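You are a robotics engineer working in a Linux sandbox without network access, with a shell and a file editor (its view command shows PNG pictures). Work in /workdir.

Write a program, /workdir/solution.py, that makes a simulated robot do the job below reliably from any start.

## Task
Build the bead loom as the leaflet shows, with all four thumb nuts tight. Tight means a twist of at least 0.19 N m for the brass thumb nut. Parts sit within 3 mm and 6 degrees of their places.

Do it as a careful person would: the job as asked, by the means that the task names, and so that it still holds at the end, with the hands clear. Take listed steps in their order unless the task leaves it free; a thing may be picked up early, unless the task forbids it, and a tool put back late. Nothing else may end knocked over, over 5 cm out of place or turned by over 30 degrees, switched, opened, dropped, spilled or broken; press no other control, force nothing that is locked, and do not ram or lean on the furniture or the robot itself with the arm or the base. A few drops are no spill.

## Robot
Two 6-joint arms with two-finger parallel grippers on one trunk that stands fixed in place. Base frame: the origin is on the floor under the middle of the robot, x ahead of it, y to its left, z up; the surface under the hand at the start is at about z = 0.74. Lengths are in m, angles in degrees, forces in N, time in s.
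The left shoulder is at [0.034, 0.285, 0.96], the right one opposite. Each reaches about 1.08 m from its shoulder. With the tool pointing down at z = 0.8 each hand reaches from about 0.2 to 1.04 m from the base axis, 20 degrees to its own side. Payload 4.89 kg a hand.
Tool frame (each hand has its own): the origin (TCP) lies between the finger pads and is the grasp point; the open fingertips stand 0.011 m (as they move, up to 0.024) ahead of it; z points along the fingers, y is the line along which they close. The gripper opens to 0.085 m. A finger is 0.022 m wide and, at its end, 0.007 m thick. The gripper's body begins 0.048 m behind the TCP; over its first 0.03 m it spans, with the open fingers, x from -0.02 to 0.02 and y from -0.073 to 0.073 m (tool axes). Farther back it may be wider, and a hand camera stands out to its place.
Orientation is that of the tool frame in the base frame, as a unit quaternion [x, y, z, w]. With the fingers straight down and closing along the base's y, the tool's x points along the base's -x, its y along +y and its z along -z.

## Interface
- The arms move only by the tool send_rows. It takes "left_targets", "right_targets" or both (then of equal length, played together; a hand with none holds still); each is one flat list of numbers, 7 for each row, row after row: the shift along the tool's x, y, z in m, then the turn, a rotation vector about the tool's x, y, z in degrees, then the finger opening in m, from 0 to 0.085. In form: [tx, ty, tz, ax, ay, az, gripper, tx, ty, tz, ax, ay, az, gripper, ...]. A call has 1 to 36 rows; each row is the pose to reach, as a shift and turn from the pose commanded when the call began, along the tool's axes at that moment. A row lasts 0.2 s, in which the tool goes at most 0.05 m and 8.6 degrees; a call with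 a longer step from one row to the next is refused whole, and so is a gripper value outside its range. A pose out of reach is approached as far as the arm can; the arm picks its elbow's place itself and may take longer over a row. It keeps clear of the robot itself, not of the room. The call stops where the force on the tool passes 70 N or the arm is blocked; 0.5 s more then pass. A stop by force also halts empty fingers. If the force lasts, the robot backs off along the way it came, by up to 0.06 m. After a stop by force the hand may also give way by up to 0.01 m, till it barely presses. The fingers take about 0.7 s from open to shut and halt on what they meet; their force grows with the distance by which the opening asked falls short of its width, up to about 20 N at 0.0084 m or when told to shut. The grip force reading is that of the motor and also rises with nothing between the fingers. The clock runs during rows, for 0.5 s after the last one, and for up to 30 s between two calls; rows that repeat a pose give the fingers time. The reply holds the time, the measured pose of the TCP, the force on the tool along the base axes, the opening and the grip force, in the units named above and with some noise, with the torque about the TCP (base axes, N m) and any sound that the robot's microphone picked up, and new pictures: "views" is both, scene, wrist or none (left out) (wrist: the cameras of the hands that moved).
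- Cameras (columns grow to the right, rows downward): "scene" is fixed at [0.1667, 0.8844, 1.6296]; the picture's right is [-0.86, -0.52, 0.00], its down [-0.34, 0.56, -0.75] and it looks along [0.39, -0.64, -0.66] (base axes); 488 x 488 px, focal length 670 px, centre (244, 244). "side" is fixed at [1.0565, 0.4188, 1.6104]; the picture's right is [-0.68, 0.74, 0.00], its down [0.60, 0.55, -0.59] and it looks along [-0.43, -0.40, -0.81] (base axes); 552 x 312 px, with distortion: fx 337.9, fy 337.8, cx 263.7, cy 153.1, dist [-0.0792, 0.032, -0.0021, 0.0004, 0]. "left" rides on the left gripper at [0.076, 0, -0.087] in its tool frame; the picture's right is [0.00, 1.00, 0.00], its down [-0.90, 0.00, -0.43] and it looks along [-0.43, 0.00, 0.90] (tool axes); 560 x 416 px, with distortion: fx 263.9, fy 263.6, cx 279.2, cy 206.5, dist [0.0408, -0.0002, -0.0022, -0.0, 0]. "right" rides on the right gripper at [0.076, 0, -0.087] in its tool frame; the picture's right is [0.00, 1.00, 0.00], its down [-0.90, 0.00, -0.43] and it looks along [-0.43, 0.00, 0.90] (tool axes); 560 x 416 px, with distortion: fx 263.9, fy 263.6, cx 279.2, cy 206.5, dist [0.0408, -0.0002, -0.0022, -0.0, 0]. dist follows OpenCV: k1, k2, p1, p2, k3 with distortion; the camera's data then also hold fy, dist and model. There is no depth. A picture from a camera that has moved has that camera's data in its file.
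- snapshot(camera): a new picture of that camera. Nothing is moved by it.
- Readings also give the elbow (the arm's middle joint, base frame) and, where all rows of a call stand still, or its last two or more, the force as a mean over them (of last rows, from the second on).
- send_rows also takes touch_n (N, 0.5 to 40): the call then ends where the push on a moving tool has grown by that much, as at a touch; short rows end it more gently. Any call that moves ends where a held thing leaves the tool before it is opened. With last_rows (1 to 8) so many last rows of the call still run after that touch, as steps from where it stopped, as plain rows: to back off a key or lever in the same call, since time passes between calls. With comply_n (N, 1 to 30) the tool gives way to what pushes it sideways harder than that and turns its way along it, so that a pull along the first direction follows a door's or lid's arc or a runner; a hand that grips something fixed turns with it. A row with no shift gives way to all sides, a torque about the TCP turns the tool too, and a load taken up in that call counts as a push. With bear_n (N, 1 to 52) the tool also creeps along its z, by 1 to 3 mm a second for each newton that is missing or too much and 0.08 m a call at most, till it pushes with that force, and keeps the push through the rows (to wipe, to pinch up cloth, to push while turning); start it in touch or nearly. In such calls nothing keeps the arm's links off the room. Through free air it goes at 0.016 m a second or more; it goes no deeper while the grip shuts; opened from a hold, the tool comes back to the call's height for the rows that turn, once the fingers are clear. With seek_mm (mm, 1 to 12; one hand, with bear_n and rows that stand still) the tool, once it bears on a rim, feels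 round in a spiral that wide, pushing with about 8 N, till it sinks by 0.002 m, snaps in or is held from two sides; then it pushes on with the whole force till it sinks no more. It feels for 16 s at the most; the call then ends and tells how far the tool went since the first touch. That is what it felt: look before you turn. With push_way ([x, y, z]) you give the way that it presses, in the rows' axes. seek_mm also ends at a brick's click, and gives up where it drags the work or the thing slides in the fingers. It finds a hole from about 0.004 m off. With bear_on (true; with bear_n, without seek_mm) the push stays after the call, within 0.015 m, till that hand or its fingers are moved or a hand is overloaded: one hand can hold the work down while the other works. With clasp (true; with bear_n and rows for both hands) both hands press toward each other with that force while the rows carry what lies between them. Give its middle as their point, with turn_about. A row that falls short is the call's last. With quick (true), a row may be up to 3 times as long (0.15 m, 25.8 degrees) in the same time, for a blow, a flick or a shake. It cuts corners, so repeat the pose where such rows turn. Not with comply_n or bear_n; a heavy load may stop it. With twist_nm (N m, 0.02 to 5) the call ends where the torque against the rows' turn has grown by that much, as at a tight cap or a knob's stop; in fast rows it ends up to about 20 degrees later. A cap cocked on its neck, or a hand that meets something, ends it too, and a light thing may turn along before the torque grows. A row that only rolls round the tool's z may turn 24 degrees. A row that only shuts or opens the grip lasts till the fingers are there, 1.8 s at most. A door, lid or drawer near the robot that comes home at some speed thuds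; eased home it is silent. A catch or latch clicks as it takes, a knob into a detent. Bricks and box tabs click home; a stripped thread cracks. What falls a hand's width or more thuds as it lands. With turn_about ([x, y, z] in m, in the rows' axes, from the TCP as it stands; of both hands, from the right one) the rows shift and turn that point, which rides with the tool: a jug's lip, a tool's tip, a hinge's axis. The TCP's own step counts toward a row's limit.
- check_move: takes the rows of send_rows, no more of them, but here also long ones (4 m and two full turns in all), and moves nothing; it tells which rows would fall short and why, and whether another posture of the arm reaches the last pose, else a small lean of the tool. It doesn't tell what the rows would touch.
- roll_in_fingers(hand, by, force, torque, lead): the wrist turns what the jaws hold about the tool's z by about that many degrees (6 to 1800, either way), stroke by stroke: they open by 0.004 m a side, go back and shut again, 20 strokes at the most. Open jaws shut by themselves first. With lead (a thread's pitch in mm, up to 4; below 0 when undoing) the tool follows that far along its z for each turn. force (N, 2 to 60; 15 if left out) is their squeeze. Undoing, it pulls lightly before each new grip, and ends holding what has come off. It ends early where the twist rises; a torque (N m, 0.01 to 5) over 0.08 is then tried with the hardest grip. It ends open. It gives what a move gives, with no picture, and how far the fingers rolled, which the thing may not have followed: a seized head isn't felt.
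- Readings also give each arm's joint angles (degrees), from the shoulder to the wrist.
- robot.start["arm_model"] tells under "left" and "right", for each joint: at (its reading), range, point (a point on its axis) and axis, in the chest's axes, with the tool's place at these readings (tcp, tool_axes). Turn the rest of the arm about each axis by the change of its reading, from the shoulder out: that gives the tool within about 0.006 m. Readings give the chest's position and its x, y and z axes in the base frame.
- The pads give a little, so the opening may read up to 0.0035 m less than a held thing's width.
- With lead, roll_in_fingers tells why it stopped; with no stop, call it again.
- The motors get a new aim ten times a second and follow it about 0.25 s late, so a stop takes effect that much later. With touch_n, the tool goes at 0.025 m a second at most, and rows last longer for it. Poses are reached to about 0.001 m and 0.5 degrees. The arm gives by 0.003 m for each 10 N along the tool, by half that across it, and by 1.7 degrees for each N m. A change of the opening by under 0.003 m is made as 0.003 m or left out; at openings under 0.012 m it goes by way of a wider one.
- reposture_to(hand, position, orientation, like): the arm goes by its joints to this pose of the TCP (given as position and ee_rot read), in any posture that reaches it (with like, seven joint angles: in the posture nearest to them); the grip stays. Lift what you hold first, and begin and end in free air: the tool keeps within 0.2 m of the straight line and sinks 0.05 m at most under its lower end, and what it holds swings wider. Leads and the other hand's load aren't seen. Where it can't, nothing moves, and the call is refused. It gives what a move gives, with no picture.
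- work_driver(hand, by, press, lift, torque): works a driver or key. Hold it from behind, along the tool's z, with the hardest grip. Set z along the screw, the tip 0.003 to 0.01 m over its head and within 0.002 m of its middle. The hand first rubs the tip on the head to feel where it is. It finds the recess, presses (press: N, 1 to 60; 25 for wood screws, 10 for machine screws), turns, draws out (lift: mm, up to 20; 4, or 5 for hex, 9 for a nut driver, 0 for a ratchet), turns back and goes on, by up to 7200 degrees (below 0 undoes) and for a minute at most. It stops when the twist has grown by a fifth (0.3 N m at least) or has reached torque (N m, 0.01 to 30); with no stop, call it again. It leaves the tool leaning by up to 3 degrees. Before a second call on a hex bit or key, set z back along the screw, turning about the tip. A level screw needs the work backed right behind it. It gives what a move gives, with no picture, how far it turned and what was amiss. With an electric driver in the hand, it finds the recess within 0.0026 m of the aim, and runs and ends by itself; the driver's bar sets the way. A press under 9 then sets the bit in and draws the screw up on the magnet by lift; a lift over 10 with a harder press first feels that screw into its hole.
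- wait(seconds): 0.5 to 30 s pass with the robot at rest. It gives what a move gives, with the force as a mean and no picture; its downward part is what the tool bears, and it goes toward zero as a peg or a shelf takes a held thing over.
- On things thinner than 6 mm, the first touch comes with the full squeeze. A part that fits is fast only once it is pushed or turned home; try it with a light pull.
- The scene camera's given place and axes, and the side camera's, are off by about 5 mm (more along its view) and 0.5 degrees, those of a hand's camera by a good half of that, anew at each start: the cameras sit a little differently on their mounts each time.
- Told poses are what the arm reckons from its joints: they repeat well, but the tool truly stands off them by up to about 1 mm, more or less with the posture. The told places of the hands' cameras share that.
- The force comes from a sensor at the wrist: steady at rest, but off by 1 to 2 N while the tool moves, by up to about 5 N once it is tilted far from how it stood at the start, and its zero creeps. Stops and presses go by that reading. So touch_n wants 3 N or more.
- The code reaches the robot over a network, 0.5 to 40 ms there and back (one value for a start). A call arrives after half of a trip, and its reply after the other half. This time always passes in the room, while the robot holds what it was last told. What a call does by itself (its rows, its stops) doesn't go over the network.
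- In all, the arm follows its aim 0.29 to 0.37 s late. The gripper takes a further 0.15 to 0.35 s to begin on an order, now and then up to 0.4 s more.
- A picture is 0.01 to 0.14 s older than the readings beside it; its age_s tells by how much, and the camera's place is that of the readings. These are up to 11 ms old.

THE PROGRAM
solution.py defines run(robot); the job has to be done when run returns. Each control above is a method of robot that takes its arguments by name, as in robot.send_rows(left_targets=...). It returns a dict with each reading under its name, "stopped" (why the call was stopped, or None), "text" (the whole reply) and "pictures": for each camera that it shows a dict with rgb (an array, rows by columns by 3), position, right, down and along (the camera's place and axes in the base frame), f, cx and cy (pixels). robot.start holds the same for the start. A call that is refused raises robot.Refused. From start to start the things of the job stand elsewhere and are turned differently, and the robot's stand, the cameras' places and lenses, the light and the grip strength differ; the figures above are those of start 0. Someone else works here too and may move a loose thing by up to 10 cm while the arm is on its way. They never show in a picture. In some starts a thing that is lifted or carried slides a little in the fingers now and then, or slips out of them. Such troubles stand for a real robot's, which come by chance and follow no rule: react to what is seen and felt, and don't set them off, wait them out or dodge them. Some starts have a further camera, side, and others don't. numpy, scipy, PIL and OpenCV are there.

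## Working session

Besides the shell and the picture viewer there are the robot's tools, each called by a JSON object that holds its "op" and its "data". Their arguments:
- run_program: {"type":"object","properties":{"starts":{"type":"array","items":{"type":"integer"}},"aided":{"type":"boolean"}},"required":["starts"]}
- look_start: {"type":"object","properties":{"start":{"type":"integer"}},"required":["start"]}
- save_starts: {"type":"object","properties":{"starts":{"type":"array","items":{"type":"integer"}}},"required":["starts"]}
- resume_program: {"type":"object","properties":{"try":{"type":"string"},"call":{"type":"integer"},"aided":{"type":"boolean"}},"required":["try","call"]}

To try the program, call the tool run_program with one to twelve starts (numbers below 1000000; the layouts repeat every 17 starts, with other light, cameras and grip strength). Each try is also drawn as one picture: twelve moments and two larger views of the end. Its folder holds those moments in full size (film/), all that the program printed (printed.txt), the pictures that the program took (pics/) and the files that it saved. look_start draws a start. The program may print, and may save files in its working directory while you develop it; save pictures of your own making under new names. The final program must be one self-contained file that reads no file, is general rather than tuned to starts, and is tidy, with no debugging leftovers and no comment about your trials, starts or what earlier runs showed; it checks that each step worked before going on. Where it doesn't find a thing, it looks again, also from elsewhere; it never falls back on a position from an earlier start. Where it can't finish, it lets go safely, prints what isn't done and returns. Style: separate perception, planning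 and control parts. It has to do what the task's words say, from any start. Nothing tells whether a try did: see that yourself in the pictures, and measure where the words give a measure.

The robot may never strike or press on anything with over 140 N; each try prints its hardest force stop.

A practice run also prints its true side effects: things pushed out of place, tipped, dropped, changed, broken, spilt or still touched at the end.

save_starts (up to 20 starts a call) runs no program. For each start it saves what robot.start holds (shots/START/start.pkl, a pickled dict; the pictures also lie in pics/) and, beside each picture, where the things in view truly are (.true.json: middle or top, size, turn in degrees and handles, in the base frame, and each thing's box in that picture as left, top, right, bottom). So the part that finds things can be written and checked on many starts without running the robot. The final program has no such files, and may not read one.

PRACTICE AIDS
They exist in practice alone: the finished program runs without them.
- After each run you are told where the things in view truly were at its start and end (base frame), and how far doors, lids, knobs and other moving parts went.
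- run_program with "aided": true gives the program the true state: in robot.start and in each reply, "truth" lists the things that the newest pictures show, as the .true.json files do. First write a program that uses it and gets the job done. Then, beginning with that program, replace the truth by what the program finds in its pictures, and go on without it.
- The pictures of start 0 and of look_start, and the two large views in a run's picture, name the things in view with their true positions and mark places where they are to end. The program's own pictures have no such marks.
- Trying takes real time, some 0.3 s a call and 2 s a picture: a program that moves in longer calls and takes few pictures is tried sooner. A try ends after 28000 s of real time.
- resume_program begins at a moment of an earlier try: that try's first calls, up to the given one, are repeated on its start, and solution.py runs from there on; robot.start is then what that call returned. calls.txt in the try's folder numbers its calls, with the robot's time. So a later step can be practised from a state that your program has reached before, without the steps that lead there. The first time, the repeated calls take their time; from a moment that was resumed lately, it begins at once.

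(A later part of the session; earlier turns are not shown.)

View /workdir/tmp/a.png

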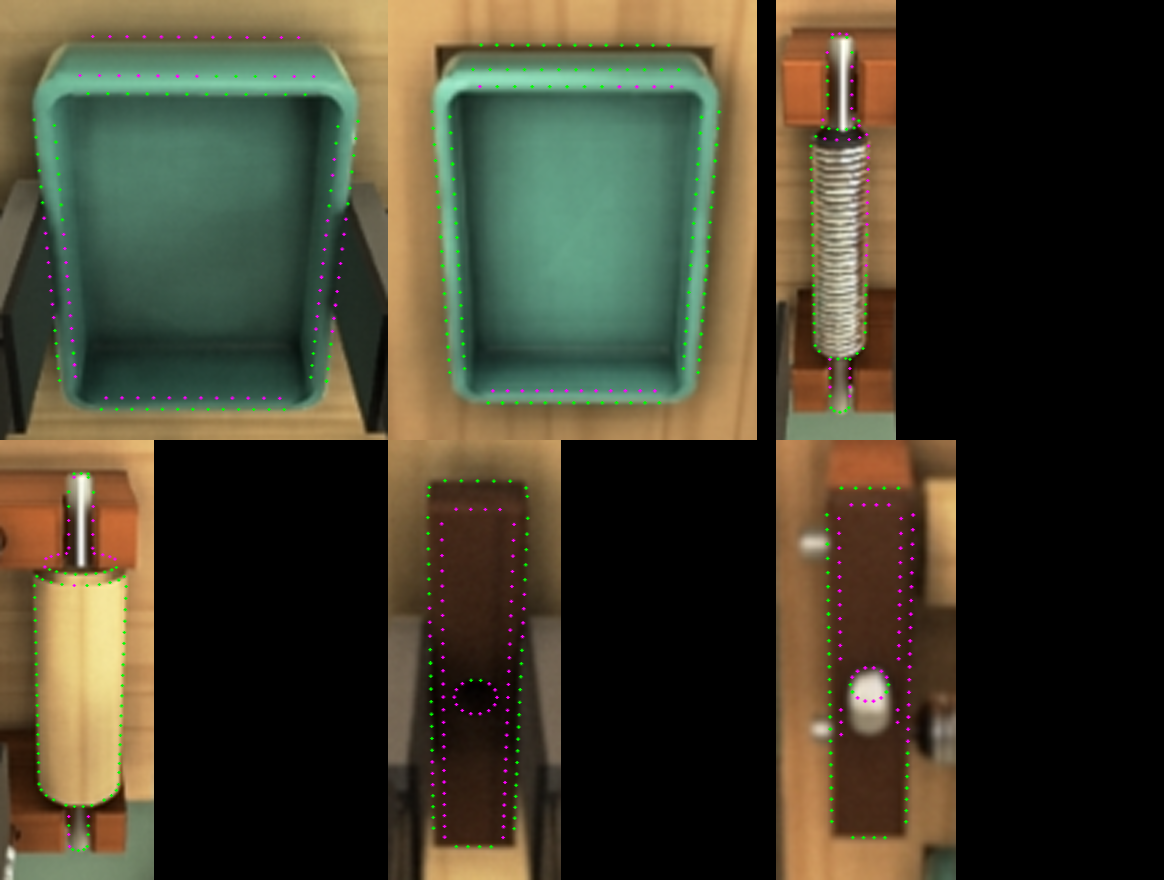

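```bash
cd /workdir && ls && wc -l src/*.py && cat build.sh
```

```text
build.sh
dev
pics
runs
shots
solution.py
src
start0
tmp
  128 src/00_head.py
  236 src/10_shapes.py
  304 src/20_view.py
  204 src/30_search.py
   50 src/40_reach.py
   91 src/50_arm.py
 1013 total
#!/bin/bash
cat /workdir/src/*.py "$@" > /workdir/solution.py
```

```bash
cd /workdir && cat src/00_head.py src/10_shapes.py
```

```text
"""Builds the bead loom: cheeks, dish, spring bars, rollers, keepers and four tight thumb nuts.

Lengths are in millimetres and angles in degrees, except at the robot's own interface.
A pose is a 4 x 4 matrix that takes points from a thing's own frame to the base frame.
"""
import functools
import itertools
import math

import cv2
import numpy as np
from scipy import ndimage
from scipy.spatial import cKDTree
from scipy.spatial.transform import Rotation

X, Y, Z = np.eye(3)


# ============================================================================ geometry

def pose(position=(0, 0, 0), rotation=None):
    matrix = np.eye(4)
    matrix[:3, 3] = position
    if rotation is not None:
        matrix[:3, :3] = rotation
    return matrix


def turn(axis, degrees):
    return Rotation.from_rotvec(np.asarray(axis, float) * math.radians(degrees)).as_matrix()


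def inverse(matrix):
    return pose(-matrix[:3, :3].T @ matrix[:3, 3], matrix[:3, :3].T)


def place(matrix, points):
    return np.asarray(points, float) @ matrix[:3, :3].T + matrix[:3, 3]


def unit(vectors):
    vectors = np.asarray(vectors, float)
    return vectors / np.maximum(np.linalg.norm(vectors, axis=-1, keepdims=True), 1e-12)


def heading(vector):
    return math.degrees(math.atan2(vector[1], vector[0]))


def wrap(degrees, period=360.0):
    return (degrees + period / 2) % period - period / 2


def angle_between(a, b):
    return math.degrees(math.acos(np.clip(np.dot(unit(a), unit(b)), -1, 1)))


def twist_pose(twist):
    """The small motion that six numbers give: a shift, then a rotation vector in radians."""
    return pose(twist[:3], Rotation.from_rotvec(twist[3:]).as_matrix())


def pose_twist(matrix):
    return np.r_[matrix[:3, 3], Rotation.from_matrix(matrix[:3, :3]).as_rotvec()]


def shifted(matrix, shift):
    return pose(shift) @ matrix


def lifted(matrix, height):
    return shifted(matrix, height * Z)


def align(a, b):
    """The least rotation that takes direction a to direction b."""
    axis = np.cross(unit(a), unit(b))
    if np.linalg.norm(axis) < 1e-9:
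        axis = np.cross(a, X if abs(unit(a)[0]) < 0.9 else Y)
    return turn(unit(axis), angle_between(a, b))


class Box:
    def __init__(self, low, high):
        self.low, self.high = np.minimum(low, high).astype(float), np.maximum(low, high).astype(float)

    def span(self, eye, rays):
        """Where eye + t * ray enters and leaves the solid."""
        rays = np.where(np.abs(rays) < 1e-9, 1e-9, rays)
        a, b = (self.low - eye) / rays, (self.high - eye) / rays
        return np.minimum(a, b).max(1), np.maximum(a, b).min(1)

    def distance(self, points):
        """Distance to the solid; below zero inside it."""
        out = np.maximum(self.low - points, points - self.high)
        return np.linalg.norm(np.maximum(out, 0), axis=1) + np.minimum(out.max(1), 0)

    def corners(self):
        return np.array(list(itertools.product(*zip(self.low, self.high))))


class Cylinder:
    """A round solid along z."""

    def __init__(self, radius, low, high, at=(0, 0)):
        self.radius, self.low, self.high, self.at = radius, low, high, np.array(at, float)

    def span(self, eye, rays):
        flat, start = rays[:, :2], eye[:2] - self.at
        a, b = np.maximum((flat ** 2).sum(1), 1e-12), flat @ start
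        root = b * b - a * (start @ start - self.radius ** 2)
        half = np.sqrt(np.maximum(root, 0))
        rise = np.where(np.abs(rays[:, 2]) < 1e-9, 1e-9, rays[:, 2])
        c, d = (self.low - eye[2]) / rise, (self.high - eye[2]) / rise
        enter = np.maximum((-b - half) / a, np.minimum(c, d))
        leave = np.minimum((-b + half) / a, np.maximum(c, d))
        return np.where(root > 0, enter, np.inf), leave

    def distance(self, points):
        out = np.c_[np.linalg.norm(points[:, :2] - self.at, axis=1) - self.radius,
                    np.maximum(self.low - points[:, 2], points[:, 2] - self.high)]
        return np.linalg.norm(np.maximum(out, 0), axis=1) + np.minimum(out.max(1), 0)

    def corners(self):
        rim = np.linspace(0, 2 * np.pi, 16, endpoint=False)
        ring = self.at + self.radius * np.c_[np.cos(rim), np.sin(rim)]
        return np.vstack([np.c_[ring, np.full(16, z)] for z in (self.low, self.high)])


# ============================================================================ the things and their shapes
# An edge sample is a row: point, tangent, the normals of the two faces that meet there, and
# a flag for the rim of a hollow, which is darker inside than outside.

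def straight_edge(start, end, normal, other_normal, step, hollow=False):
    start, end = np.asarray(start, float), np.asarray(end, float)
    length = np.linalg.norm(end - start)
    count = max(1, round((length - 2) / step))
    along = 1 + (np.arange(count) + 0.5) / count * (length - 2)
    rest = np.r_[unit(end - start), unit(normal), unit(other_normal), hollow]
    return np.c_[start + along[:, None] * rest[:3], np.tile(rest, (count, 1))]


def ring_edge(radius, z, normal, other_normal, count, hollow=False):
    """A circle round z; each normal is given as (outward, up)."""
    angle = (np.arange(count) + 0.5) * 2 * np.pi / count
    out = np.c_[np.cos(angle), np.sin(angle), np.zeros(count)]
    normals = [unit(n[0] * out + n[1] * Z) for n in (normal, other_normal)]
    return np.c_[radius * out + z * Z, np.cross(Z, out), normals[0], normals[1], np.full(count, hollow)]


def frame_edges(half_x, half_y, z, normal, other_normal, step, at=(0, 0), corner=0.0, hollow=False):
    """A level rectangle without its corners; each normal is given as (outward, up)."""
    middle, edges = np.array([at[0], at[1], z], float), []
    for out, along, far, long in ((X, Y, half_x, half_y), (Y, X, half_y, half_x)):
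        for side in (out, -out):
            normals = [n[0] * side + n[1] * Z for n in (normal, other_normal)]
            ends = [middle + far * side + sign * (long - corner) * along for sign in (-1, 1)]
            edges.append(straight_edge(*ends, *normals, step, hollow))
    return np.vstack(edges)


def upright_edges(half_x, half_y, low, high, step, at=(0, 0)):
    return np.vstack([straight_edge((at[0] + a * half_x, at[1] + b * half_y, low),
                                    (at[0] + a * half_x, at[1] + b * half_y, high), a * X, b * Y, step)
                      for a, b in itertools.product((-1, 1), repeat=2)])


def turned_edges(profile, count):
    """The circles of a turned part whose (radius, z) outline runs from its foot to its top."""
    steps = np.diff(profile, axis=0)
    normals = [(0, -1)] + [(dz, -dr) for dr, dz in steps] + [(0, 1)]
    return np.vstack([ring_edge(*point, below, above, count)
                      for point, below, above in zip(profile, normals, normals[1:])])


def flank_edges(cylinder, eye, step=3.0):
    """The two lines that bound a cylinder as seen from a point."""
    toward = np.r_[eye[:2] - cylinder.at, 0]
    spread = math.degrees(math.acos(min(1.0, cylinder.radius / max(np.linalg.norm(toward), 1e-6))))
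    edges = []
    for side in (-1, 1):
        out = turn(Z, side * spread) @ unit(toward)
        foot = np.r_[cylinder.at, 0] + cylinder.radius * out
        facing = np.cross(out, Z) * side
        edges.append(straight_edge(foot + cylinder.low * Z, foot + cylinder.high * Z,
                                   out + facing, out - facing, step))
    return np.vstack(edges)


class Shape:
    """What a kind of thing looks like: solids that hide and block, and edges that show."""

    def __init__(self, name, solids, edges=(), flanks=(), material=None, coloured=None):
        self.name, self.solids, self.flanks = name, solids, flanks
        self.material, self.coloured = material, coloured or solids
        self.fixed_edges = np.vstack(edges) if len(edges) else np.zeros((0, 13))
        self.corners = np.vstack([solid.corners() for solid in solids])
        self.radius = np.linalg.norm(self.corners, axis=1).max()

    def edges(self, eye):
        return np.vstack([self.fixed_edges] + [flank_edges(flank, eye) for flank in self.flanks])

    def distance(self, points):
        return np.min([solid.distance(points) for solid in self.solids], axis=0)

    def filling(self, step):
        """Points spread evenly through the solids."""
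        axes = [np.linspace(low + 1, high - 1, max(2, round((high - low) / step)))
                for low, high in zip(self.corners.min(0), self.corners.max(0))]
        points = np.stack(np.meshgrid(*axes), -1).reshape(-1, 3)
        return points[self.distance(points) < 0]


class Thing:
    def __init__(self, shape, where):
        self.shape, self.pose = shape, where

    @property
    def position(self):
        return self.pose[:3, 3]

    def distance(self, points):
        return self.shape.distance(place(inverse(self.pose), points))


UP, DOWN, OUT, IN = (0, 1), (0, -1), (1, 0), (-1, 0)

BASE_TOP, POCKET_FLOOR, RECESS_FLOOR, STUD_TOP = 22.0, 19.0, 19.0, 86.0
STUDS = [(x, y) for x in (-105.0, 105.0) for y in (-40.0, 40.0)]
NOTCH_OFFSET, NOTCH_DEPTH, AXLE_RADIUS = 19.0, 12.0, 3.0
TRAY_FLOOR, TRAY_RIM = 6.0, 12.0


def base_shape():
    edges = [frame_edges(150, 60, BASE_TOP, UP, OUT, 6),
             frame_edges(36, 26, BASE_TOP, UP, IN, 4, hollow=True)]
    edges += [frame_edges(32.6, 7.6, BASE_TOP, UP, IN, 3.5, at=stud, hollow=True) for stud in STUDS]
    solids = [Box((-150, -60, 0), (150, 60, BASE_TOP))] + [Cylinder(3, BASE_TOP, STUD_TOP, at) for at in STUDS]
    return Shape('loom base', solids, edges, [Cylinder(3, STUD_TOP - 14, STUD_TOP - 2, at) for at in STUDS])


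def cheek_shape():
    floor, inner, outer = 23 - NOTCH_DEPTH, NOTCH_OFFSET - 3.4, NOTCH_OFFSET + 3.4
    edges = [frame_edges(30.5, 5.5, -23, DOWN, (1, -1), 3), frame_edges(32, 7, -21.5, (1, -1), OUT, 3),
             upright_edges(32, 7, -21.5, 22.4, 3)]
    edges += [ring_edge(3.3, 23 * up, (0, up), IN, 14, hollow=True) for up in (-1, 1)]
    for a, b in itertools.product((-1, 1), repeat=2):
        for start, end in ((0, inner - 1.5), (outer + 1.5, 32)):
            edges.append(straight_edge((a * start, b * 7, 22.4), (a * end, b * 7, 22.4), b * Y, b * Y + Z, 2.5))
            edges.append(straight_edge((a * start, b * 6.4, 23), (a * end, b * 6.4, 23), Z, b * Y + Z, 2.5))
        edges.append(straight_edge((a * inner, b * 7, floor), (a * outer, b * 7, floor), Z, b * Y, 2.5))
        wall, facing = a * (NOTCH_OFFSET + b * 3.4), -a * b * X
        edges += [straight_edge((wall, y, floor), (wall, y, 21.5), facing, y * Y, 2.5) for y in (-7, 7)]
        edges.append(straight_edge((wall, -6.4, 21.5), (wall, 6.4, 21.5), facing, facing + Z, 2.5))
        lip = wall + a * b * 1.5
        edges.append(straight_edge((lip, -6.4, 23), (lip, 6.4, 23), Z, facing + Z, 2.5))
    for a in (-1, 1):
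        edges.append(straight_edge((a * 32, -6.4, 22.4), (a * 32, 6.4, 22.4), a * X, a * X + Z, 2.5))
        edges.append(straight_edge((a * 31.4, -6.4, 23), (a * 31.4, 6.4, 23), Z, a * X + Z, 2.5))
    solids = [Box((-32, -7, -23), (32, 7, floor)), Box((-inner, -7, floor), (inner, 7, 23))]
    solids += [Box((a * outer, -7, floor), (a * 32, 7, 23)) for a in (-1, 1)]
    return Shape('cheek', solids, edges, material='red wood', coloured=[Box((-32, -7, -23), (32, 7, 23))])


def keeper_shape():
    edges = [frame_edges(32, 7, -2.5, DOWN, OUT, 2.5), upright_edges(32, 7, -2.5, 5.5, 2.5)]
    edges += [ring_edge(3.3, z, (0, np.sign(z)), IN, 14, hollow=True) for z in (-2.5, 7.5)]
    solids = [Box((-32, -7, -2.5), (32, 7, 7.5))]
    for a in (-1, 1):
        edges.append(straight_edge((-32, a * 7, 5.5), (32, a * 7, 5.5), a * Y, a * Y + Z, 2.5))
        edges.append(straight_edge((-32, a * 5, 7.5), (32, a * 5, 7.5), Z, a * Y + Z, 2.5))
        edges.append(straight_edge((a * 32, -5, 7.5), (a * 32, 5, 7.5), Z, a * X, 2.0))
        edges.append(frame_edges(2.4, 6.5, -7.5, DOWN, OUT, 2.5, at=(a * NOTCH_OFFSET, 0)))
        edges.append(upright_edges(3, 6.8, -6.5, -2.5, 2.5, at=(a * NOTCH_OFFSET, 0)))
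        solids.append(Box((a * NOTCH_OFFSET - 3, -6.8, -7.5), (a * NOTCH_OFFSET + 3, 6.8, -2.5)))
    return Shape('keeper', solids, edges, material='dark wood')


def nut_shape():
    edges = [turned_edges([(11.4, -3), (12.2, -2.2), (12.2, 6.2), (11.4, 7)], 30),
             ring_edge(6.0, -7, DOWN, OUT, 14)]
    edges += [ring_edge(3.55, 7 * up, (0, up), IN, 14, hollow=True) for up in (-1, 1)]
    return Shape('nut', [Cylinder(12.2, -3, 7), Cylinder(6.0, -7, -3)], edges, [Cylinder(12.2, -2.5, 6.5)], 'brass')


def bar_shape(name, radius, bevel, coloured=None):
    body = turned_edges([(radius - bevel, -32), (radius, bevel - 32), (radius, 32 - bevel), (radius - bevel, 32)],
                        round(2.2 * radius))
    tips = [ring_edge(2.7, 52 * end, (0, end), OUT, 10) for end in (-1, 1)]
    flanks = [Cylinder(radius, -29, 29), Cylinder(2.8, 33, 51), Cylinder(2.8, -51, -33)]
    solids = [Cylinder(radius, -32, 32), Cylinder(AXLE_RADIUS, -52, 52)]
    return Shape(name, solids, [body] + tips, flanks, 'steel', coloured)


def dish_shape():
    edges = [frame_edges(35, 25, 9, UP, OUT, 3, corner=5), frame_edges(32, 22, 9, UP, IN, 3, corner=3),
             frame_edges(35, 25, -7.5, OUT, (1, -1), 3, corner=5),
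             frame_edges(33.5, 23.5, -9, DOWN, (1, -1), 3, corner=5)]
    solids = [Box((-35, -25, -9), (35, 25, -6))]
    for a in (-1, 1):
        solids += [Box((a * 32, -25, -9), (a * 35, 25, 9)), Box((-35, a * 22, -9), (35, a * 25, 9))]
    return Shape('dish', solids, edges, material='teal', coloured=[Box((-35, -25, -9), (35, 25, 9))])


def tray_shape(cradles=()):
    half_x, half_y = 125, 105
    edges = [frame_edges(half_x - 0.5, half_y - 0.5, TRAY_RIM - 0.8, UP, OUT, 6, corner=6),
             frame_edges(half_x - 3.7, half_y - 3.7, TRAY_RIM - 0.8, UP, IN, 6, corner=6, hollow=True)]
    solids = [Box((-half_x, -half_y, 0), (half_x, half_y, TRAY_FLOOR))]
    for a in (-1, 1):
        solids += [Box((a * (half_x - 4), -half_y, 0), (a * half_x, half_y, TRAY_RIM)),
                   Box((-half_x, a * (half_y - 4), 0), (half_x, a * half_y, TRAY_RIM))]
    for x, y in cradles:
        solids.append(Box((x - 4, y - 8.5, 0), (x + 4, y + 8.5, 19)))
        for a in (-1, 1):
            solids.append(Box((x - 4, y + a * 4.2, 19), (x + 4, y + a * 8.5, 25)))
            edges.append(frame_edges(4, 2.15, 25, UP, OUT, 3, at=(x, y + a * 6.35)))
    return Shape('tray', solids, edges)


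BASE, CHEEK, KEEPER, NUT, DISH = base_shape(), cheek_shape(), keeper_shape(), nut_shape(), dish_shape()
ROLLER = bar_shape('roller', 11.0, 2.0, [Cylinder(AXLE_RADIUS, 34, 52), Cylinder(AXLE_RADIUS, -52, -34)])
SPRING = bar_shape('spring bar', 6.9, 1.9)
BARS = (ROLLER, SPRING)
PLAIN_TRAY, BAR_TRAY = tray_shape(), tray_shape(list(itertools.product((8, 92), (-66, -22, 22, 66))))
LEAFLET = Shape('leaflet', [Box((0, -212, 0), (260, 212, 300))])
LEAFLET_LEAN = 31.0


# The hand, in its tool frame.

CAMERA_MOUNT = pose((76.3, -0.1, -86.65), turn(Y, -25.49) @ turn(Z, 90))
FULLY_OPEN = 85.0


def fingertip(opening):
    """How far the fingertips stand ahead of the TCP; they swing forward as they close."""
    link, lever = 58.8, 37.6
    return 10.7 + math.sqrt(link ** 2 - (lever - (FULLY_OPEN - opening) / 2) ** 2) - math.sqrt(link ** 2 - lever ** 2)


def hand_shape(opening):
    tip, gap = fingertip(opening), opening / 2
    solids = [Box((-20, -45, -140), (20, 45, -55))]
    for a in (-1, 1):
        solids += [Box((-11, a * gap, tip - 37.5), (11, a * (gap + 6.6), tip)),
                   Box((-8, a * (gap + 6.6), tip - 40), (8, a * (gap + 13.5), tip - 6)),
                   Box((-14, a * (gap + 0.5), tip - 60), (14, a * (gap + 24), tip - 37)),
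                   Box((-20, a * (0.75 * gap + 1), tip - 110), (20, a * (gap + 48), tip - 48))]
    return Shape('hand', solids)


def pads_shape(opening):
    """The edges of the finger pads that the hand's own camera sees."""
    tip, gap, edges = fingertip(opening), opening / 2, []
    for a in (-1, 1):
        edges += [straight_edge((-11, a * gap, tip - 30), (-11, a * gap, tip - 5), -X, -a * Y, 2),
                  straight_edge((-6, a * gap, tip), (6, a * gap, tip), Z, -a * Y, 2),
                  straight_edge((11, a * (gap + 6.55), tip - 36), (11, a * (gap + 6.55), tip - 5), X, a * Y, 2.5),
                  straight_edge((11, a * (gap + 1.45), tip - 36), (11, a * (gap + 1.45), tip - 5), X, X, 2.5),
                  straight_edge((11, a * (gap + 1), tip - 37.4), (11, a * (gap + 7), tip - 37.4), X, -Z, 1.2),
                  straight_edge((10.1, a * (gap + 0.3), tip - 2.1), (10.1, a * (gap + 6.6), tip - 2.1), X, Z, 1.0)]
    return Shape('pads', [Box((-1, -1, 100), (1, 1, 101))], edges)
```

```bash
cd /workdir && cat src/20_view.py
```

```text
# ============================================================================ perception: pictures

HUE_GAIN = 3.0


def ramp(values, zero, one):
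    return np.clip((values - zero) / (one - zero), 0, 1)


def sample(image, pixels, border=0.0):
    """The image's values at pixel positions, of any array shape."""
    flat = np.asarray(pixels, np.float32).reshape(-1, 2)
    grid = np.pad(flat, ((0, -len(flat) % 1000), (0, 0))).reshape(-1, 1000, 2)
    if not len(flat):
        return np.zeros(pixels.shape[:-1] + image.shape[2:], np.float32)
    values = cv2.remap(image, grid, None, cv2.INTER_LINEAR, borderValue=(border,) * 4)
    return values.reshape((-1,) + image.shape[2:])[:len(flat)].reshape(pixels.shape[:-1] + image.shape[2:])


class Camera:
    """What is learnt about a hand's camera: how it and its arm stand off their told places, and its colour cast."""

    def __init__(self):
        self.error, self.bias = np.eye(4), np.zeros(3)
        self.cast = np.array([0.04, -0.29])


def told_camera_pose(picture):
    left, _, right = np.linalg.svd(np.c_[picture['right'], picture['down'], picture['along']])
    return pose(1000 * np.asarray(picture['position']), left @ right)


class View:
    """One picture of a hand's camera."""

    def __init__(self, picture, camera, opening):
        self.camera, self.opening = camera, opening
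        self.told = told_camera_pose(picture)
        self.hand_shape = hand_shape(opening)
        self.focal = np.array([picture['f'], picture.get('fy', picture['f'])], float)
        self.centre = np.array([picture['cx'], picture['cy']], float)
        self.distortion = np.asarray(picture.get('dist', np.zeros(5)), float)
        self.rgb = np.asarray(picture['rgb'])
        self.size = np.array(self.rgb.shape[1::-1])
        self.materials = {}

    @property
    def pose(self):
        return shifted(self.told, self.camera.bias) @ self.camera.error

    @property
    def tool(self):
        return shifted(self.told, self.camera.bias) @ inverse(CAMERA_MOUNT)

    @property
    def hand(self):
        return Thing(self.hand_shape, self.tool)

    @property
    def eye(self):
        return self.pose[:3, 3]

    def project(self, points):
        """Pixel positions; points behind or far beside the camera land outside the picture."""
        local = place(inverse(self.pose), points)
        depth = np.maximum(local[..., 2], 1e-3)
        x, y = np.clip(local[..., 0] / depth, -3, 3), np.clip(local[..., 1] / depth, -3, 3)
        k1, k2, p1, p2, k3 = self.distortion
        r2 = x * x + y * y
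        radial = 1 + r2 * (k1 + r2 * (k2 + r2 * k3))
        bent = np.stack([x * radial + 2 * p1 * x * y + p2 * (r2 + 2 * x * x),
                         y * radial + p1 * (r2 + 2 * y * y) + 2 * p2 * x * y], -1)
        return bent * self.focal + self.centre

    def inside(self, pixels, margin=5):
        return ((pixels > margin) & (pixels < self.size - 1 - margin)).all(-1)

    def smooth(self):
        return cv2.GaussianBlur(self.rgb.astype(np.float32), (0, 0), 0.7)

    def slopes(self):
        """Changes of colour along columns and rows; a change of hue counts more than mere shade."""
        hue = (self.smooth + 10) / np.linalg.norm(self.smooth + 10, axis=2, keepdims=True)
        slopes = [cv2.Scharr(self.smooth, cv2.CV_32F, *way) / 32 for way in ((1, 0), (0, 1))]
        return [HUE_GAIN * slope - (HUE_GAIN - 0.9) * hue * (slope * hue).sum(2, keepdims=True) for slope in slopes]

    def clear(self):
        """1 where the picture shows the room, 0 where the hand is in the way."""
        mask = np.zeros(self.rgb.shape[:2], np.uint8)
        for solid in self.hand.shape.solids:
            cv2.fillConvexPoly(mask, self.outline(solid, self.tool), 1)
        return 1 - cv2.dilate(mask, np.ones((7, 7), np.uint8)).astype(np.float32)

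    def outline(self, solid, where):
        return cv2.convexHull(np.round(self.project(place(where, solid.corners()))).astype(np.int32))

    def silhouette(self, thing):
        mask = np.zeros(self.rgb.shape[:2], np.uint8)
        for solid in thing.shape.solids:
            cv2.fillConvexPoly(mask, self.outline(solid, thing.pose), 1)
        return mask

    def tint(self):
        """Per pixel: log red over green, log blue over green, and log brightness against the room's."""
        red, green, blue = np.log(self.smooth + 4).transpose(2, 0, 1)
        return np.dstack([red - green, blue - green, green - np.median(green[self.clear > 0])])

    def material(self, name):
        """How much each pixel looks like a material, from 0 to 1."""
        key = (name, *self.camera.cast)
        if key not in self.materials:
            self.materials[key] = self.classify(name)
        return self.materials[key]

    def classify(self, name):
        red, blue, light = (self.tint - np.r_[self.camera.cast, 0]).astype(np.float32).transpose(2, 0, 1)
        cool = blue + 0.6 * red
        return {
            'mat': lambda: ramp(red, -0.02, -0.09) * ramp(red, -0.36, -0.28) * ramp(cool, 0.14, 0.08),
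            'paper': lambda: cv2.morphologyEx(
                cv2.medianBlur(ramp(np.abs(red), 0.12, 0.07) * ramp(blue, 0.04, 0.1) * ramp(light, -0.15, 0.05), 3),
                cv2.MORPH_CLOSE, np.ones((45, 45), np.uint8)),
            'red wood': lambda: ramp(red, 0.37, 0.47) * ramp(cool, -0.1, 0.0) * ramp(blue, -0.03, -0.11),
            'dark wood': lambda: ramp(light, -0.4, -0.75) * ramp(cool, 0.08, 0.16) * ramp(red, 0.12, 0.22)
            * ramp(blue, -0.2, -0.1),
            'teal': lambda: ramp(red - 0.5 * blue, -0.27, -0.36),
            'brass': lambda: ramp(cool, -0.12, -0.24),
            'steel': lambda: cv2.morphologyEx(ramp(cool, 0.05, 0.15) * ramp(red, 0.26, 0.16) * ramp(red, -0.2, -0.1),
                                              cv2.MORPH_TOPHAT, np.ones((29, 29), np.uint8)),
        }[name]()


def hidden(points, eye, things):
    """Which of the points the things hide from an eye; a point on a surface is not hidden by it."""
    covered = np.zeros(len(points), bool)
    if not len(points):
        return covered
    reach = np.linalg.norm(points - eye, axis=1)
    rays = (points - eye) / reach[:, None]
    for thing in things:
        toward = thing.position - eye
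        along = rays @ toward
        near = np.flatnonzero((toward @ toward - along ** 2 < thing.shape.radius ** 2)
                              & (along - thing.shape.radius < reach) & ~covered)
        if len(near):
            local_eye, local_rays = place(inverse(thing.pose), eye), rays[near] @ thing.pose[:3, :3]
            for solid in thing.shape.solids:
                enter, leave = solid.span(local_eye, local_rays)
                covered[near] |= (np.minimum(leave, reach[near]) - enter > 3.0) & (leave > 0) \
                    | (leave - enter > 0.3) & (leave > 0) & (enter < reach[near] - 8)
    return covered


def crowded(pixels, along, points, tangents, outer, gap=2.8):
    """Which samples lie too close to another edge in the picture to be told from it."""
    pairs = cKDTree(pixels).query_pairs(5.0, output_type='ndarray')
    i, j = np.vstack([pairs, pairs[:, ::-1]]).T
    apart = pixels[j] - pixels[i]
    across = np.abs(apart[:, 0] * along[i, 1] - apart[:, 1] * along[i, 0])
    other_edge = np.linalg.norm(np.cross(points[j] - points[i], tangents[i]), axis=1) > 0.75
    other_edge &= np.abs((tangents[i] * tangents[j]).sum(1)) > 0.97
    clash = (across < gap) & (np.abs((along[i] * along[j]).sum(1)) > 0.8) & other_edge & (outer[j] | ~outer[i])
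    return np.isin(np.arange(len(pixels)), i[clash])


class Edges:
    """The edge samples of a thing that a view should show, and where it does show them."""

    def __init__(self, thing, view, blockers):
        eye = place(inverse(thing.pose), view.eye)
        rows = thing.shape.edges(eye)
        sight = unit(eye - rows[:, :3])
        facing = np.c_[(sight * rows[:, 6:9]).sum(1), (sight * rows[:, 9:12]).sum(1)]
        points = place(thing.pose, rows[:, :3])
        keep = (facing.max(1) > 0.03) & (np.abs((sight * rows[:, 3:6]).sum(1)) < 0.93)
        keep &= view.inside(view.project(points))
        keep[keep] = ~hidden(points[keep], view.eye, [thing] + blockers)
        rows, points, outer = rows[keep], points[keep], facing[keep].min(1) < 0.03
        pixels = view.project(points)
        along = unit(view.project(points + 0.1 * rows[:, 3:6] @ thing.pose[:3, :3].T) - pixels)
        keep = ~crowded(pixels, along, rows[:, :3], rows[:, 3:6], outer) if len(rows) else np.zeros(0, bool)
        self.view, self.local, self.along = view, rows[keep, :3], along[keep]
        self.pixels, self.plain = pixels[keep], np.where(outer[keep] | (rows[keep, 12] > 0), 1.0, 0.3)
        self.normal = np.c_[-self.along[:, 1], self.along[:, 0]]
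        inward = view.project(points[keep] + 0.1 * rows[keep, 9:12] @ thing.pose[:3, :3].T) - self.pixels
        self.darker = np.sign((inward * self.normal).sum(1)) * rows[keep, 12]

    def measure(self, reach):
        """Finds the likeliest step of colour across each sample, within a reach in pixels."""
        steps = np.arange(-reach - 0.5, reach + 0.6, 0.25)
        line = self.pixels[:, None] + steps[None, :, None] * self.normal[:, None]
        slope = sum(sample(image, line + side * self.along[:, None]) * self.normal[:, None, k:k + 1]
                    for side in (-1, 0, 1) for k, image in enumerate(self.view.slopes)) / 3
        strength = np.linalg.norm(slope, axis=2)
        strength *= np.where(self.darker[:, None] * slope.sum(2) > 0, 0.3, 1)
        strength = ndimage.gaussian_filter1d(strength, 1.6, axis=1)
        middle = strength[:, 1:-1]
        peaks = (middle > strength[:, :-2]) & (middle >= strength[:, 2:])
        score = peaks * middle * np.exp(-0.5 * (steps[1:-1] / (0.7 * reach)) ** 2)
        row, best = np.arange(len(score)), score.argmax(1) + 1
        before, peak, after = (strength[row, best + k] for k in (-1, 0, 1))
        self.offset = steps[best] + 0.125 * (before - after) / np.minimum(before - 2 * peak + after, -1e-6)
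        self.weight = ramp(peak, 3, 14) * peaks[row, best - 1]
        self.found = self.pixels + self.offset[:, None] * self.normal
        return self

    def misfit(self, where):
        """Residuals in pixels at a pose, the points, and how the residuals grow as the points move."""
        points = place(where, self.local)
        pixels = self.view.project(points)
        gradient = np.stack([((self.view.project(points + 0.01 * axis) - pixels) * self.normal).sum(1) / 0.01
                             for axis in (X, Y, Z)], 1)
        return ((pixels - self.found) * self.normal).sum(1), points, gradient

    def agreement(self):
        return self.weight * np.exp(-0.5 * (self.offset / 0.8) ** 2)


def motion_rows(points, gradient, frame):
    """How residuals grow as their points shift along and turn about the axes of a frame."""
    return np.c_[gradient @ frame[:3, :3], np.cross(points - frame[:3, 3], gradient) @ frame[:3, :3]]


def robust_weights(residual, weight, reach):
    return weight / (1 + (residual / max(0.45, reach / 4)) ** 2) / 0.6 ** 2


def looseness(shift, degrees):
    """Spreads of a pose: along, then about, the axes of the frame that a fit is given."""
    return np.r_[np.broadcast_to(shift, 3), np.radians(np.broadcast_to(degrees, 3))]


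LEVEL = looseness((10, 10, 1.0), (0.02, 0.02, 20))
UPRIGHT = looseness(10, (0.02, 0.02, 20))
FREE = looseness(10, 20)
BETWEEN_PADS = looseness((4, 0.2, 4), (0.2, 10, 0.3))


def fit(thing, views, others=(), spread=LEVEL, reaches=(5, 3, 2, 1.5), axes=None):
    """Moves a thing so that its edges lie on those of the views. Returns the share that do."""
    frame = pose(thing.position, axes)
    held, twist = inverse(frame) @ thing.pose, np.zeros(6)
    for reach in reaches:
        seen = [Edges(thing, view, [view.hand, *others]).measure(reach) for view in views]
        for _ in range(3):
            normal, pull = np.diag(spread ** -2.0), -twist / spread ** 2
            for edges in seen:
                residual, points, gradient = edges.misfit(thing.pose)
                rows = motion_rows(points, gradient, pose(thing.position, axes))
                weight = robust_weights(residual, edges.weight, reach)
                normal, pull = normal + rows.T @ (rows * weight[:, None]), pull - rows.T @ (residual * weight)
            twist = twist + np.linalg.solve(normal, pull)
            thing.pose = frame @ twist_pose(twist) @ held
    return agreement(thing, views, others)


def agreement(thing, views, others=()):
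    """The share of a thing's edges that the views show where they should be."""
    seen = [Edges(thing, view, [view.hand, *others]).measure(2) for view in views]
    return sum(edges.agreement() @ edges.plain for edges in seen) / max(sum(edges.plain.sum() for edges in seen), 15)


def calibrate(camera, views, base, reaches=(9, 6, 4, 3, 2, 1.5)):
    """Finds how a camera sits on its hand, from the finger pads and from the base in several views."""
    spread = np.r_[looseness((20, 20, 5), (0.05, 0.05, 10)), looseness(4, 0.5)]
    start, twist = base.pose, np.zeros(12)
    camera.error = np.eye(4)
    for reach in reaches:
        pads = [Thing(pads_shape(view.opening), view.tool) for view in views]
        seen = [(base, Edges(base, view, [view.hand]).measure(reach)) for view in views]
        seen += [(pad, Edges(pad, view, []).measure(1.5 * reach)) for pad, view in zip(pads, views)]
        for _ in range(3):
            normal, pull = np.diag(spread ** -2.0), -twist / spread ** 2
            for thing, edges in seen:
                residual, points, gradient = edges.misfit(thing.pose)
                rows = np.c_[motion_rows(points, gradient, base.pose) * (thing is base),
                             -motion_rows(points, gradient, edges.view.pose)]
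                weight = robust_weights(residual, edges.weight, reach) * (1 if thing is base else 0.5)
                normal, pull = normal + rows.T @ (rows * weight[:, None]), pull - rows.T @ (residual * weight)
            twist = twist + np.linalg.solve(normal, pull)
            base.pose, camera.error = start @ twist_pose(twist[:6]), twist_pose(twist[6:])
    return agreement(base, views)


def balance_colours(camera, views, base):
    """Takes the camera's colour cast from the base's wood and the mat round it."""
    along = np.linspace(-140, 140, 29)
    tints = []
    for across, z in (((-20, -10, 0, 10, 20), BASE_TOP), ((-90, -80, 80, 90), 0)):
        points = place(base.pose, [(x, y, z) for x in along for y in across])
        found = []
        for view in views:
            pixels = view.project(points)
            shown = (sample(view.clear, pixels) > 0.99) & ~hidden(points, view.eye, [base])
            found.append(sample(view.tint, pixels[shown])[:, :2])
        tints.append(np.median(np.vstack(found), axis=0))
    wood, mat = tints
    camera.cast = (wood + mat) / 2 if wood[0] - mat[0] > 0.18 else wood - (0.16, -0.11)
```

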